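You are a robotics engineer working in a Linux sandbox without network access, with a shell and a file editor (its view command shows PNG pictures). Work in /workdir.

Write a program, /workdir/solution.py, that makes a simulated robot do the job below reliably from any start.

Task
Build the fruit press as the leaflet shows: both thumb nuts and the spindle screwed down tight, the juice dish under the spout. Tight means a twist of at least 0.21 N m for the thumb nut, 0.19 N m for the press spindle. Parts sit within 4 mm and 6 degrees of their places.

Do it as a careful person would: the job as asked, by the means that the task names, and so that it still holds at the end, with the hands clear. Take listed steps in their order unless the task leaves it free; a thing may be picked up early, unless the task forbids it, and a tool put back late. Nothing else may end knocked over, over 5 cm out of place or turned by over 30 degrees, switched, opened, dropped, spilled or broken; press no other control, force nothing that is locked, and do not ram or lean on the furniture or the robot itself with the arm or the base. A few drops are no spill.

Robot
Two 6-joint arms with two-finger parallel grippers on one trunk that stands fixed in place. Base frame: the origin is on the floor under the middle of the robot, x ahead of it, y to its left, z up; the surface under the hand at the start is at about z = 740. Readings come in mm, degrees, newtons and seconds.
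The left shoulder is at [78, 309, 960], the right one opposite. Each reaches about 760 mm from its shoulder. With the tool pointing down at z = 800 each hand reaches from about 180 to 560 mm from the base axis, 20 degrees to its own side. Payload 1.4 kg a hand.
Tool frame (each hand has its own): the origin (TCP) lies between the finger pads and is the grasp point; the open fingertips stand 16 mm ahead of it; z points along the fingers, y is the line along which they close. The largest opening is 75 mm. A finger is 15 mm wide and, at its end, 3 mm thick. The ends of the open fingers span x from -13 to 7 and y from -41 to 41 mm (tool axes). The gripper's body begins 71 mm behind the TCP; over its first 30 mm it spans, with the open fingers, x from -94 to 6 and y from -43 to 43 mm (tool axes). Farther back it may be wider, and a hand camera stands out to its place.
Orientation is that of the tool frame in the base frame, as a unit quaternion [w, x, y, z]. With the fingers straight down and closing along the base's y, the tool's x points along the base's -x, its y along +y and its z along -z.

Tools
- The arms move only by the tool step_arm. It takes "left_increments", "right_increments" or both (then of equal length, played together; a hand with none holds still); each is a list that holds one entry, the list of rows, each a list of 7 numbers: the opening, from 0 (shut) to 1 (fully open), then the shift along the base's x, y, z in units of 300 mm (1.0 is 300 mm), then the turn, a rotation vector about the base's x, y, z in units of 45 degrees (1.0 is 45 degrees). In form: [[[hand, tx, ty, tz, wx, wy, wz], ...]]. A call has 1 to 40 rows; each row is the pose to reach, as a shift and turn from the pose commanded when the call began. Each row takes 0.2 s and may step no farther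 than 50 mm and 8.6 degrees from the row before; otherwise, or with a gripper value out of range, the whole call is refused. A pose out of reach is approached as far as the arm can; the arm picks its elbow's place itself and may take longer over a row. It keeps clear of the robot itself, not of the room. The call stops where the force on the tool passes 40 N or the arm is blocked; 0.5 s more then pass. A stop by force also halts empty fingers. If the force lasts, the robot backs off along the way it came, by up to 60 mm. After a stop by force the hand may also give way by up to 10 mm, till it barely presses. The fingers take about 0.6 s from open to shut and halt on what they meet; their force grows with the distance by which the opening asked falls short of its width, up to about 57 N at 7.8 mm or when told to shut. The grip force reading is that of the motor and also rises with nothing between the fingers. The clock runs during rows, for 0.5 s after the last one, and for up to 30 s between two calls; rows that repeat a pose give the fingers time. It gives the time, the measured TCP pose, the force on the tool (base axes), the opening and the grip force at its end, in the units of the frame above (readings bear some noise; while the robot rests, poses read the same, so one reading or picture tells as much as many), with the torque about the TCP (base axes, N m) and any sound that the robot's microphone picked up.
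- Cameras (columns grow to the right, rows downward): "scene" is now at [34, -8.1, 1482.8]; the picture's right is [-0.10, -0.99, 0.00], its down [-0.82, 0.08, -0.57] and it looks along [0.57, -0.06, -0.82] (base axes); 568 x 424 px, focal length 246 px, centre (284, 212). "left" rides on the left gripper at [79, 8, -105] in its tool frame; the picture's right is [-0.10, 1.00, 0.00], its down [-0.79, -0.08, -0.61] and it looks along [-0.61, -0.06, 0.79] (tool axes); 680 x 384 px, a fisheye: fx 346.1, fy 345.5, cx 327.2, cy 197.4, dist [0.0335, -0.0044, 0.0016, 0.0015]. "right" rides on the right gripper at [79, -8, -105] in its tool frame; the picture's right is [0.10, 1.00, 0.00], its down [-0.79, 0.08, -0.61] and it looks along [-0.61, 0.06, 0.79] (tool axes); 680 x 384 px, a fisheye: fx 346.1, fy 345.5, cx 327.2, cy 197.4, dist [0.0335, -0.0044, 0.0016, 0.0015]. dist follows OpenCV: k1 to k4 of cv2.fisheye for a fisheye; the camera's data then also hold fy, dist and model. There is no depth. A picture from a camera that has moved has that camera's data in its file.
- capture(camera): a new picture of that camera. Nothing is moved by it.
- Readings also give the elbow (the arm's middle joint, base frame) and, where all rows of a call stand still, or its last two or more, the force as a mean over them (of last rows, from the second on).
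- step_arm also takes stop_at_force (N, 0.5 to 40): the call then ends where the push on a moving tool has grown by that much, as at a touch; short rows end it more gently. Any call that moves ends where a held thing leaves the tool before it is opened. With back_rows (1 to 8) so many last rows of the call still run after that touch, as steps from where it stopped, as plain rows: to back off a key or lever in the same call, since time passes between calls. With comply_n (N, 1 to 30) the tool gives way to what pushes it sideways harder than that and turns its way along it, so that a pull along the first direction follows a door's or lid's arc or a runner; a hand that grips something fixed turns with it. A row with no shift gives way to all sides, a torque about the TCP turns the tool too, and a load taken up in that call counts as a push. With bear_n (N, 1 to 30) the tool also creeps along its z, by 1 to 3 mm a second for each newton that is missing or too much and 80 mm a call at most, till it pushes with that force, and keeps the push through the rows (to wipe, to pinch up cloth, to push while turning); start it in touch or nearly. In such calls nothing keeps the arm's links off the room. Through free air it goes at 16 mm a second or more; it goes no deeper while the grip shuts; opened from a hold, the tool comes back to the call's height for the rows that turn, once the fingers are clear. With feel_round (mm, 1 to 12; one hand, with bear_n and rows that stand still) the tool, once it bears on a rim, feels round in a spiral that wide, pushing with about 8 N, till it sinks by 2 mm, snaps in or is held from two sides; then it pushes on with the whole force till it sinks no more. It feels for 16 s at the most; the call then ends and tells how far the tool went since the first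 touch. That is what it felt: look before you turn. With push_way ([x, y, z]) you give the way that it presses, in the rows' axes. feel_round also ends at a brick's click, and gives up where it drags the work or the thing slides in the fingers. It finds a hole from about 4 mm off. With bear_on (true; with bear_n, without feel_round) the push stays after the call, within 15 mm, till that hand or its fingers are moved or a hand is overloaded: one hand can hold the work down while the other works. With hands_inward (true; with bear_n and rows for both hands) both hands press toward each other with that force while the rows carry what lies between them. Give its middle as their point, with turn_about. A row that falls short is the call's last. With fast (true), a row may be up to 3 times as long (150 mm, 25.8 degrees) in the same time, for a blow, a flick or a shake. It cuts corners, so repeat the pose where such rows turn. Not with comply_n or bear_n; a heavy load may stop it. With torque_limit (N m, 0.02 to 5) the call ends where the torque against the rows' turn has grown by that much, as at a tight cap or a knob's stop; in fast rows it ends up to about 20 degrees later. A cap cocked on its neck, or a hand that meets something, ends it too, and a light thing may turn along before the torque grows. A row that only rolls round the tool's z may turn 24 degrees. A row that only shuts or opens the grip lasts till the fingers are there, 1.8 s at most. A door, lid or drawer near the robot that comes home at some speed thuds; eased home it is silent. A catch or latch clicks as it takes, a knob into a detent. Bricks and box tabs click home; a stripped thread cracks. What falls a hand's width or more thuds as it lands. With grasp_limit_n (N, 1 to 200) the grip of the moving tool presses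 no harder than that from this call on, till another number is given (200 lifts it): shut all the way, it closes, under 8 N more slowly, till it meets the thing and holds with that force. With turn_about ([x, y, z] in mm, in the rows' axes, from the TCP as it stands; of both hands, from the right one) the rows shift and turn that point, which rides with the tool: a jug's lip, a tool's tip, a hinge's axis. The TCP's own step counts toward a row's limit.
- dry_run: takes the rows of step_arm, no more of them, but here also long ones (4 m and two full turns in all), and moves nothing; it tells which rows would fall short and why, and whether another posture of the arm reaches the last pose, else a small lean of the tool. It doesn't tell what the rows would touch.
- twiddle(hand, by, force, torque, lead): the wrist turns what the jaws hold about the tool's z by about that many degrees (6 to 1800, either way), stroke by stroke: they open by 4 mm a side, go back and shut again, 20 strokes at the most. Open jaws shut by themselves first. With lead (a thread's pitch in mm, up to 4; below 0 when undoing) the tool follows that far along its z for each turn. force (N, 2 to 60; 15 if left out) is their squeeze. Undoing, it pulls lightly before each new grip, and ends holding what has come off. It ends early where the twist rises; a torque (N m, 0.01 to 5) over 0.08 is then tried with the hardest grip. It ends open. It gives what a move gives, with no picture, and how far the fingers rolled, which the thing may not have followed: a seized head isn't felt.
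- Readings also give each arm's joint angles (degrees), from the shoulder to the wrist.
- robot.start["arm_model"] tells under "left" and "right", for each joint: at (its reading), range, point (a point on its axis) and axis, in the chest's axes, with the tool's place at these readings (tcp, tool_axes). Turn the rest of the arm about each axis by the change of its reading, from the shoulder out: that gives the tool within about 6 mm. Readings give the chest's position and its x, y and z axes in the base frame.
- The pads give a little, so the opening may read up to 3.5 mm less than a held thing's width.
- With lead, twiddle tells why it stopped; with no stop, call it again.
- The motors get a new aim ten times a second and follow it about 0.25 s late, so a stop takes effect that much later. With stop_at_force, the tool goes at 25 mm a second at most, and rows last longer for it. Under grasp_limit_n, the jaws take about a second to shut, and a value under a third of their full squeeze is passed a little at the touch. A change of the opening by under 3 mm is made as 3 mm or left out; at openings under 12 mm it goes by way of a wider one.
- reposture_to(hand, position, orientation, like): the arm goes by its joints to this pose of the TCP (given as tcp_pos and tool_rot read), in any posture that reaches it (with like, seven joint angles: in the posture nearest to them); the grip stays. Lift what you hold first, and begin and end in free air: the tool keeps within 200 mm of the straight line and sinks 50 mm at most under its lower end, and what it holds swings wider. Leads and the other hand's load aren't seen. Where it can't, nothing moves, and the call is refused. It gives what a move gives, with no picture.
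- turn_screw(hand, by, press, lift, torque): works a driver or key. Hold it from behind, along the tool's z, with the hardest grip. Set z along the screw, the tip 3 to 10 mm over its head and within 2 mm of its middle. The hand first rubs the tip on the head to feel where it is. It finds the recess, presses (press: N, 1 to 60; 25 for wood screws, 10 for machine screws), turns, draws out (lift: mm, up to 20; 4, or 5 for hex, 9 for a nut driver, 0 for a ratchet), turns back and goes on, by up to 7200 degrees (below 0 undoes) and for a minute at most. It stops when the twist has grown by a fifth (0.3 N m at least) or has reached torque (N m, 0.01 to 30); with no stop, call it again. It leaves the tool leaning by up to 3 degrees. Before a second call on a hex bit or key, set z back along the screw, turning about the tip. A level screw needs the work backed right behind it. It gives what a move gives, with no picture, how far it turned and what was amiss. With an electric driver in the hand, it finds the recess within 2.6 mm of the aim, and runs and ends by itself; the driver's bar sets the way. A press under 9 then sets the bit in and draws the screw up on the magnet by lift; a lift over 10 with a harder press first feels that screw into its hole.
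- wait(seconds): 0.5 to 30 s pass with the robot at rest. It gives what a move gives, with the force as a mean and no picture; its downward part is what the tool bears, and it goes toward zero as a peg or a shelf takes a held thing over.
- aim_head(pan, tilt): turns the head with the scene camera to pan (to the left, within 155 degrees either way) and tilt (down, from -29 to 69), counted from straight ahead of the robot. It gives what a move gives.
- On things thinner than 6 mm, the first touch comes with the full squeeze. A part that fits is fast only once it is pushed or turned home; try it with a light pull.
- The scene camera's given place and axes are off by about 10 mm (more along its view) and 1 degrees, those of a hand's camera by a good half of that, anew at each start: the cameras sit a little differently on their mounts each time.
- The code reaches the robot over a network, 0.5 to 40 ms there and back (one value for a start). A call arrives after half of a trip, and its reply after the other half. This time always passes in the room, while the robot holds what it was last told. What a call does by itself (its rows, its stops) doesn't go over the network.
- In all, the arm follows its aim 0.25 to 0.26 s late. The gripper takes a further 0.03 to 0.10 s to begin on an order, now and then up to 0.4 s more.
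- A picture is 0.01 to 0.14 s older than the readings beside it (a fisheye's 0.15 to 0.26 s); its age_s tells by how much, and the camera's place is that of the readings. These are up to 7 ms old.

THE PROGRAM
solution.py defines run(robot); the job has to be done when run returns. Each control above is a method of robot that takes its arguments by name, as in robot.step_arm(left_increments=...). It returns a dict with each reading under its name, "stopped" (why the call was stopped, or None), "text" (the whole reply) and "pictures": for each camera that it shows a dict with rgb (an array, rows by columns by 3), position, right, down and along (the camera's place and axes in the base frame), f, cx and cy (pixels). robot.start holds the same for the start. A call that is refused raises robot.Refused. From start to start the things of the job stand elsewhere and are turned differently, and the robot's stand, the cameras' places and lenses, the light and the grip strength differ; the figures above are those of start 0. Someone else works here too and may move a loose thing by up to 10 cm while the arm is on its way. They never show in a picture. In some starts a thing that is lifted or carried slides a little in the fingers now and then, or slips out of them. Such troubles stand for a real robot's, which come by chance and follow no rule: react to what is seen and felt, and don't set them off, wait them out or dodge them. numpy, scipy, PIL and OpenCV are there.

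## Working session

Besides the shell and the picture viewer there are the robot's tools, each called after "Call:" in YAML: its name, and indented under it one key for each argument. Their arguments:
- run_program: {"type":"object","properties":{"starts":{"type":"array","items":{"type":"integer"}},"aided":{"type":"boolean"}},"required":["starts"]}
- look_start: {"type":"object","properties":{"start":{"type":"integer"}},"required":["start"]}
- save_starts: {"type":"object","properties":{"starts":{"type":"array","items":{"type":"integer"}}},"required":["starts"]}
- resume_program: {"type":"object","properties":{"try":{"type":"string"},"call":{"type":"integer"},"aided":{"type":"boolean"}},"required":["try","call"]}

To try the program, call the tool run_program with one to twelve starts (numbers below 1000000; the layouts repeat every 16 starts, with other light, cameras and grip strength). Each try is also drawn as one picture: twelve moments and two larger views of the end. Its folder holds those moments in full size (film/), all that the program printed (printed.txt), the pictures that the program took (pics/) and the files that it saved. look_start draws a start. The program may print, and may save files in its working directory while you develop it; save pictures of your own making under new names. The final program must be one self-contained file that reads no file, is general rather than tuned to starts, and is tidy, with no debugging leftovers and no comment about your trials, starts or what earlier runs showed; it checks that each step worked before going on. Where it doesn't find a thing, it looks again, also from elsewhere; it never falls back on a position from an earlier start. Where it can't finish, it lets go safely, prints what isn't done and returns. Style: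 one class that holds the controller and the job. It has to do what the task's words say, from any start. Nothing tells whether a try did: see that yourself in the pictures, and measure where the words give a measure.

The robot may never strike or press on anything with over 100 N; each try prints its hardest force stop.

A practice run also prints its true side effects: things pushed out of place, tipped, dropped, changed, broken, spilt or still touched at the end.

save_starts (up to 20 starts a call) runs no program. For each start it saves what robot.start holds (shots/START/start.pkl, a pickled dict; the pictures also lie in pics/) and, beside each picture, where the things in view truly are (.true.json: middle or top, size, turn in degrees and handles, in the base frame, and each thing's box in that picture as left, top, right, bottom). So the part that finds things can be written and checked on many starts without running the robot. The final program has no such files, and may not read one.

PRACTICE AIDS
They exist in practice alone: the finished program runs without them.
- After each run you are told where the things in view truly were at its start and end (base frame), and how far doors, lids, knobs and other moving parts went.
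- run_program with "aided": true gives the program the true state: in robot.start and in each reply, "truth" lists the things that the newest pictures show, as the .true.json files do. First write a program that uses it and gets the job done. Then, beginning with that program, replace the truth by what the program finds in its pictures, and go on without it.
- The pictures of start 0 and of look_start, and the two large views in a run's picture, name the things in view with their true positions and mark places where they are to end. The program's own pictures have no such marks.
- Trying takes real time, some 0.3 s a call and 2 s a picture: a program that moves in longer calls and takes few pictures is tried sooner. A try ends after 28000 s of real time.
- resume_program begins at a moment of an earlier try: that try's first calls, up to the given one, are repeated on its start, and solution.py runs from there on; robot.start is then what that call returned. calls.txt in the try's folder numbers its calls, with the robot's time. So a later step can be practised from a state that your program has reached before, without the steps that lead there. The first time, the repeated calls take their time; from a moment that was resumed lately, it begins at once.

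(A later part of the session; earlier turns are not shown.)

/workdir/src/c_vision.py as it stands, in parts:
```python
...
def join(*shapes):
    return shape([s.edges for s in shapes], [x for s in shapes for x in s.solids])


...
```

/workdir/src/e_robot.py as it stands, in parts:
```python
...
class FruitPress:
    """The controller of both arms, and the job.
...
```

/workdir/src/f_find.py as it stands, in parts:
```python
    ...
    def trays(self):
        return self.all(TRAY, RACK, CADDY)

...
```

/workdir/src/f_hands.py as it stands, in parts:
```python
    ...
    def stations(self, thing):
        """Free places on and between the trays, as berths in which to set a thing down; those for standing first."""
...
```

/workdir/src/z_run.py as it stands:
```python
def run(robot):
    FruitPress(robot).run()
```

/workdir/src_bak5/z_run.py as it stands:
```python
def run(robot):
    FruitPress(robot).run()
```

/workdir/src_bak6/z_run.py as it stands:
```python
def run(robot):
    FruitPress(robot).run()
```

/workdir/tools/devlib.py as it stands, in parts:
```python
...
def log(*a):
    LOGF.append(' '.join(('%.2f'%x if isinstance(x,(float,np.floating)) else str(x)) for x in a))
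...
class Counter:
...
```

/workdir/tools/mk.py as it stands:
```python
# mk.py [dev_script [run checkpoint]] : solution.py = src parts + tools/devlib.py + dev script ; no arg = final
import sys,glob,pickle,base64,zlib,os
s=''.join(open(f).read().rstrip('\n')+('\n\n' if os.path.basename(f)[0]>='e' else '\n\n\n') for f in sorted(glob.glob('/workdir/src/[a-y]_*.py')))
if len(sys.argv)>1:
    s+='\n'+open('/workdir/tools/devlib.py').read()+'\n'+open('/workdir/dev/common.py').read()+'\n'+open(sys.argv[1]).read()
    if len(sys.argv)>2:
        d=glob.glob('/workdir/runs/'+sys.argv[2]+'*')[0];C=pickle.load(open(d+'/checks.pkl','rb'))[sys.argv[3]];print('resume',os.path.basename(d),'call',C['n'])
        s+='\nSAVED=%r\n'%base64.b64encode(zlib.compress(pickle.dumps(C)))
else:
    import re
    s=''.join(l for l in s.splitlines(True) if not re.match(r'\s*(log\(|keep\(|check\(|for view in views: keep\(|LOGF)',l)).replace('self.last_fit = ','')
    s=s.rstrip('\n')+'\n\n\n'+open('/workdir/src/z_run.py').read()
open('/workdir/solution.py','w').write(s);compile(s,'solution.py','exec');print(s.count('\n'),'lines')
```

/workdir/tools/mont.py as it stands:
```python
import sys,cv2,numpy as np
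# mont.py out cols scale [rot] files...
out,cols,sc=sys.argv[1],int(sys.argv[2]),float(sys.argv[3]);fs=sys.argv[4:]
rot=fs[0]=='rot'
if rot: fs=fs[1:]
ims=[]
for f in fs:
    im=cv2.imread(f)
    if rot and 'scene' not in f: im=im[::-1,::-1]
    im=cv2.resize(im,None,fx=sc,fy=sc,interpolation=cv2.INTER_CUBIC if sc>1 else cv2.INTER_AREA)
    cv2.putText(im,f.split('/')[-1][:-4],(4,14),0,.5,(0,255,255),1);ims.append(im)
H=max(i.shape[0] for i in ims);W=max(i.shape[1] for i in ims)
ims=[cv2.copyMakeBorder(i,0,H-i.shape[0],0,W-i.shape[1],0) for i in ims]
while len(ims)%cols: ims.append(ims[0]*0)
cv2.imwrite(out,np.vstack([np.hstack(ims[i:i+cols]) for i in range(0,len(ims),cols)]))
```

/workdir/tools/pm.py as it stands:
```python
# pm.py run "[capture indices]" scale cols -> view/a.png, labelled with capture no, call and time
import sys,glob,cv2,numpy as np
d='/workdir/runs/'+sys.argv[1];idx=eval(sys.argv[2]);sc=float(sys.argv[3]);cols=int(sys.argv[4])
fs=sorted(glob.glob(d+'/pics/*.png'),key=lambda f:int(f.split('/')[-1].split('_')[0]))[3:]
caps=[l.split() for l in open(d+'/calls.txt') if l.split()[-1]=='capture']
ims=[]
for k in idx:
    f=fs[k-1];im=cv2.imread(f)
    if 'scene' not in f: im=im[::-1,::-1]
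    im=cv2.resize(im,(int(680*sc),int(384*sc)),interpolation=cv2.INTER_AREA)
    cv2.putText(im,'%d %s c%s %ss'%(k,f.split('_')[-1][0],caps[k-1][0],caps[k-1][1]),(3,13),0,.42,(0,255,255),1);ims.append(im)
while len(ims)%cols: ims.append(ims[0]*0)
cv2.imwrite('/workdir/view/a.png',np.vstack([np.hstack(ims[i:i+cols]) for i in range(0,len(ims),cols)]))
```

View /workdir/view/a.png

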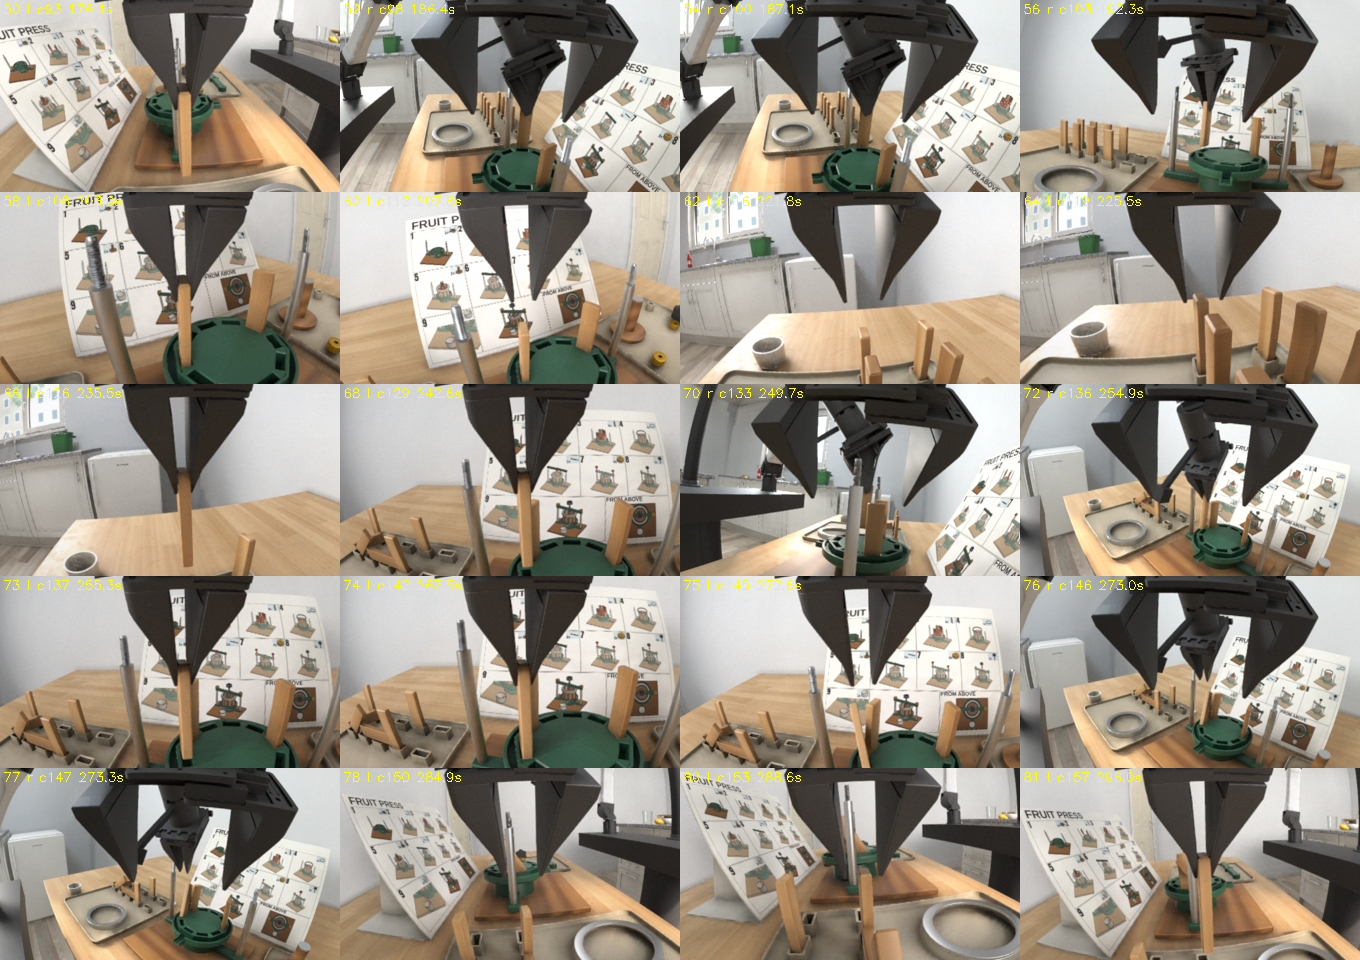

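```bash
cd /workdir; awk '$4=="capture"{n++; if($2>1380 && $2<1560) printf "%d=%s(%s) ", n,$1,$2}' runs/045_start63/calls.txt; ls runs/045_start63/film
```

```text
324=699(1383.3) 00_0s.png
01_51s.png
02_124s.png
03_216s.png
04_340s.png
05_481s.png
06_743s.png
07_1005s.png
08_1245s.png
09_1532s.png
10_1790s.png
11_2136s.png
```

```bash
cd /workdir; awk '$4=="capture"{n++; if($2>1380 && $2<1720) printf "%d=%s(%s) ", n,$1,$2}' runs/045_start63/calls.txt; python tools/pm.py 045_start63 "[16,18]+list(range(325,339))" 0.5 4
```

```text
324=699(1383.3) 325=794(1604.7) 326=795(1605.0) 327=796(1605.3) 328=799(1614.4) 329=800(1614.8) 330=802(1620.3) 331=804(1623.9) 332=805(1624.2) 333=807(1627.0) 334=808(1627.3) 335=810(1630.8) 336=811(1631.1) 337=814(1638.0) 338=816(1641.2) 339=818(1643.9) 340=820(1647.4) 341=823(1653.7) 342=824(1654.0) 343=826(1657.1) 344=828(1661.6) 345=831(1698.2) 346=832(1698.6) 347=833(1699.1) 348=834(1699.6) 349=835(1699.9) 350=836(1700.2) 351=838(1704.4) 352=840(1707.8) 353=841(1708.1) 354=844(1714.7) 355=845(1715.0) 356=847(1717.9) 357=848(1718.2) 
```

View /workdir/view/a.png

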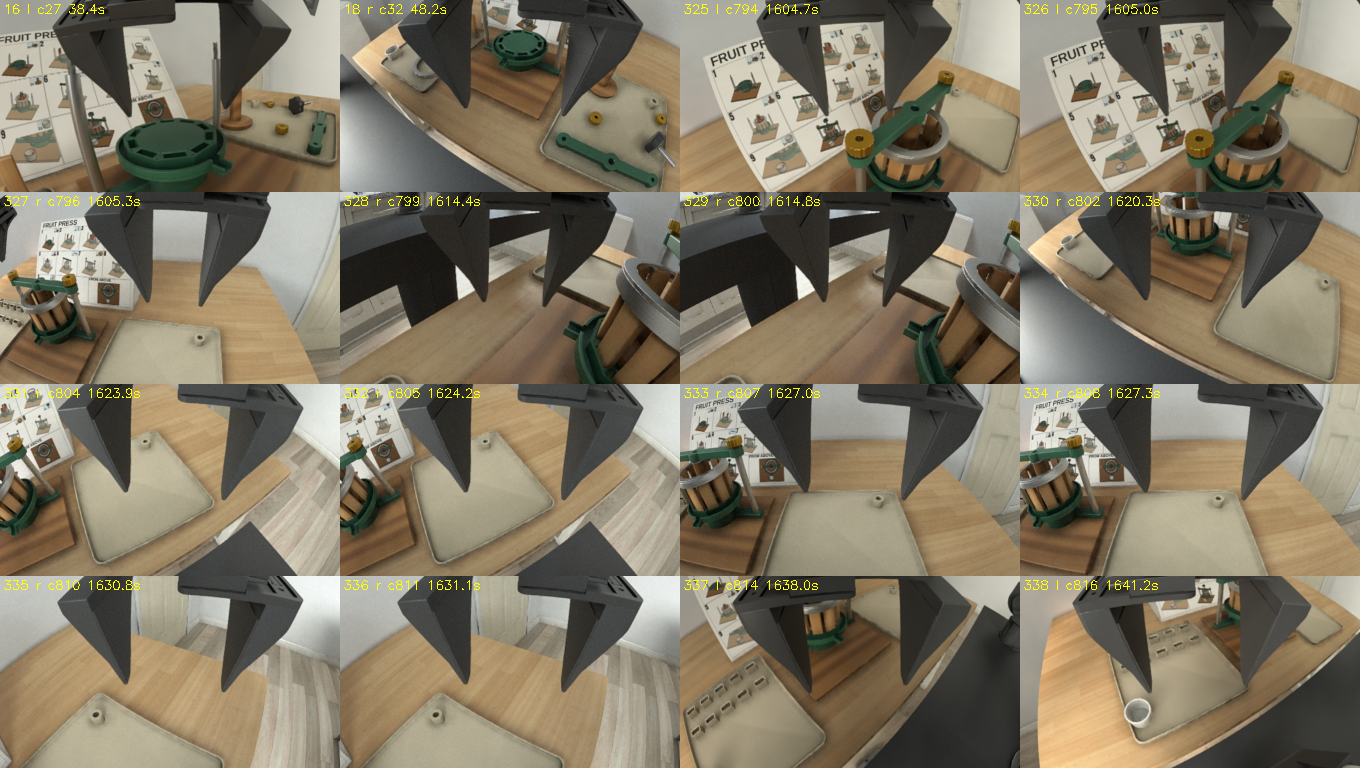

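```bash
cd /workdir; python - <<'E'
import glob
d='runs/045_start63'
fs=sorted(glob.glob(d+'/pics/*.png'),key=lambda f:int(f.split('/')[-1].split('_')[0]))[3:]
caps=[l.split() for l in open(d+'/calls.txt') if l.split()[-1]=='capture']
print(' '.join('%d%s:%.0f'%(k+1,f.split('_')[-1][0],float(c[1])) for k,(f,c) in enumerate(zip(fs,caps)) if 700<float(c[1])<1400))
E
python tools/mont.py view/a.png 3 0.75 runs/045_start63/film/0{6,7,8,9}*.png
```

```text
187r:705 188r:705 189r:710 190r:710 191l:711 192l:721 193l:721 194l:726 195l:726 196r:727 197r:727 198l:736 199l:736 200l:740 201l:740 202l:747 203l:752 204l:753 205r:760 206r:760 207r:765 208l:766 209l:776 210l:781 211r:781 212l:781 213r:782 214r:792 215r:795 216r:803 217r:808 218r:808 219l:814 220l:820 221l:821 222r:821 223r:822 224r:832 225l:842 226l:843 227r:843 228l:844 229r:844 230r:850 231r:850 232l:868 233r:868 234r:873 235r:873 236r:879 237r:882 238r:882 239r:886 240r:889 241r:889 242l:896 243l:899 244l:902 245l:905 246l:906 247r:912 248r:912 249r:915 250r:920 251r:921 252r:954 253r:957 254r:957 255r:961 256r:962 257r:985 258r:989 259r:989 260r:1000 261r:1001 262r:1016 263r:1016 264r:1017 265r:1020 266r:1020 267r:1029 268r:1029 269r:1034 270r:1034 271l:1040 272l:1040 273l:1045 274l:1046 275r:1046 276r:1046 277r:1057 278r:1057 279l:1066 280l:1066 281r:1067 282r:1067 283r:1081 284r:1081 285r:1084 286r:1093 287r:1096 288r:1097 289l:1103 290l:1106 291l:1107 292r:1107 293r:1107 294r:1117 295r:1118 296l:1118 297l:1118 298l:1123 299l:1123 300r:1124 301r:1124 302r:1131 303l:1323 304r:1324 305r:1324 306r:1331 307r:1331 308r:1334 309r:1334 310r:1342 311r:1342 312r:1348 313l:1355 314l:1355 315l:1358 316r:1358 317r:1359 318r:1369 319r:1370 320l:1370 321l:1374 322r:1375 323r:1375 324l:1383
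```

View /workdir/view/a.png

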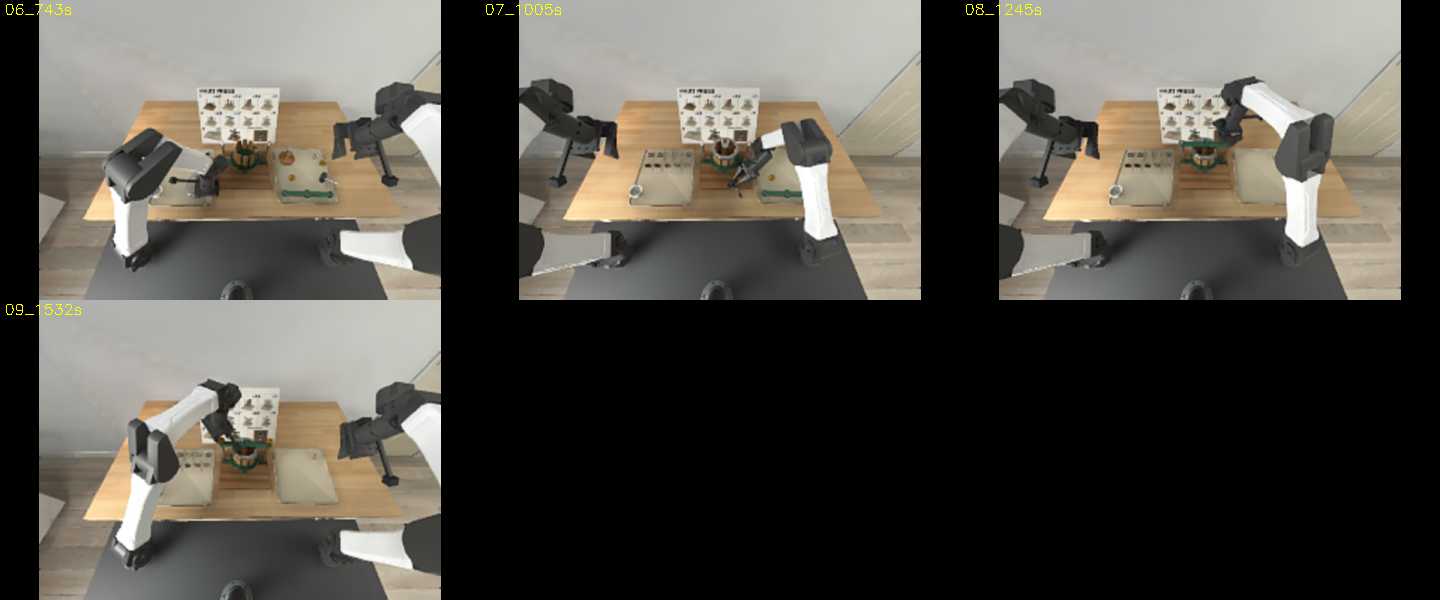

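```bash
cd /workdir; python tools/pm.py 045_start63 "[232,233,234,238,247,251,252,254,256,257,259,261,262,264,266,268]" 0.5 4
```

```text
(no output)
```

View /workdir/view/a.png

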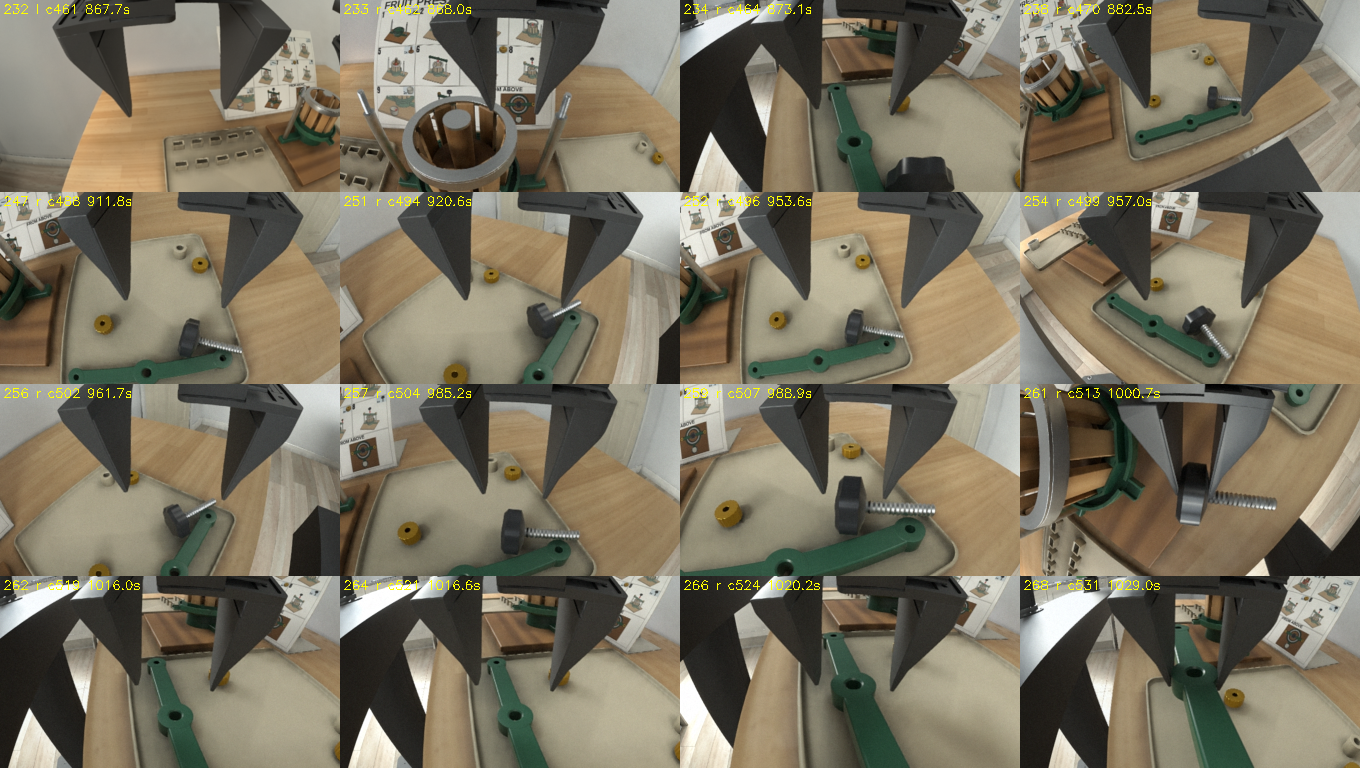

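```bash
cd /workdir
cat > dev/short.py <<'E'
CAP=330
@guarded
def run(robot):
    J=FruitPress(Counter(robot));J.run();log('END',J.reading['time'])
E
python tools/mk.py dev/short.py
```

```text
2209 lines
```

Call:
run_program:
  starts: [56]

```text
start 56: the program ran to its end; ended at 336 s after 181 calls; force stops 0; side effects: none; picture: runs/046_start56/film.png
truly, at the start (base frame, mm): press base middle [477.0, 3.0, 836.0], turned -92.0 degrees; beech stave middle [570.0, 406.0, 787.0], turned -88.0 degrees; beech stave middle [572.0, 356.0, 787.0], turned -88.0 degrees; beech stave middle [574.0, 306.0, 787.0], turned -88.0 degrees; beech stave middle [576.0, 256.0, 787.0], turned -88.0 degrees; beech stave middle [578.0, 206.0, 787.0], turned -88.0 degrees; beech stave middle [505.0, 403.0, 787.0], turned -88.0 degrees; beech stave middle [507.0, 354.0, 787.0], turned -88.0 degrees; beech stave middle [509.0, 304.0, 787.0], turned -88.0 degrees; beech stave middle [511.0, 254.0, 787.0], turned -88.0 degrees; beech stave middle [513.0, 204.0, 787.0], turned -88.0 degrees; steel hoop middle [391.0, 249.0, 752.0], turned -88.0 degrees; pressing plate middle [544.0, -227.0, 789.0], turned -90.0 degrees; cross beam middle [367.0, -315.0, 753.0], turned -87.0 degrees; juice dish middle [356.0, 480.0, 756.0], turned 29.0 degrees; thumb nut middle [444.0, -194.0, 754.0], turned -62.0 degrees
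truly, at the end (base frame, mm): press base middle [477.0, 3.0, 836.0], turned -92.0 degrees; beech stave middle [569.0, 405.0, 787.0], turned -88.0 degrees; beech stave middle [571.0, 355.0, 787.0], turned -88.0 degrees; beech stave middle [573.0, 305.0, 787.0], turned -88.0 degrees; beech stave middle [574.0, 255.0, 787.0], turned -88.0 degrees; beech stave middle [526.0, -47.0, 842.0], turned -163.0 degrees; beech stave middle [495.0, -45.0, 842.0], turned 160.0 degrees; beech stave middle [506.0, 352.0, 787.0], turned -88.0 degrees; beech stave middle [508.0, 303.0, 787.0], turned -88.0 degrees; beech stave middle [529.0, 48.0, 842.0], turned -20.0 degrees; beech stave middle [498.0, 50.0, 842.0], turned 16.0 degrees; steel hoop middle [390.0, 248.0, 752.0], turned -88.0 degrees; pressing plate middle [544.0, -227.0, 789.0], turned -90.0 degrees; cross beam middle [367.0, -315.0, 753.0], turned -87.0 degrees; thumb nut middle [444.0, -194.0, 754.0], turned -62.0 degrees; thumb nut middle [465.0, -348.0, 754.0], turned 142.0 degrees
                                                                ~~~~~~~~~~~^^^^^^^^^^^^^^^^^^^^^^^^^^
  File "solution.py", line 1189, in travel
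    stopped = self.send(arm, [*way, goal], opening)
  File "solution.py", line 1057, in send
    reply = self.note(self.robot.step_arm(**{arm.name + "_increments": [rows]}, **options))
                      ~~~~~~~~~~~~~~~~~~~^^^^^^^^^^^^^^^^^^^^^^^^^^^^^^^^^^^^^^^^^^^^^^^^^
  File "solution.py", line 2157, in f
    if r['time']>CAP: raise TimeoutError('dev time cap')
                      ^^^^^^^^^^^^^^^^^^^^^^^^^^^^^^^^^^
TimeoutError: dev time cap
```

```bash
cd /workdir; ls; ls runs | tail -15; wc -l src/*
```

```text
dev
pics
runs
shots
solution.py
src
src_bak1
src_bak2
src_bak3
src_bak4
src_bak5
src_bak6
start0
tools
view
043_start62
044_start43
045_start49
045_start52
045_start54
045_start55
045_start56
045_start57
045_start58
045_start59
045_start60
045_start61
045_start63
045_start69
046_start56
   102 src/a_geom.py
   106 src/b_arm.py
   437 src/c_vision.py
   211 src/d_parts.py
   393 src/e_robot.py
   212 src/f_find.py
   469 src/f_hands.py
    82 src/g_screws.py
    93 src/h_job.py
     2 src/z_run.py
  2107 total
```

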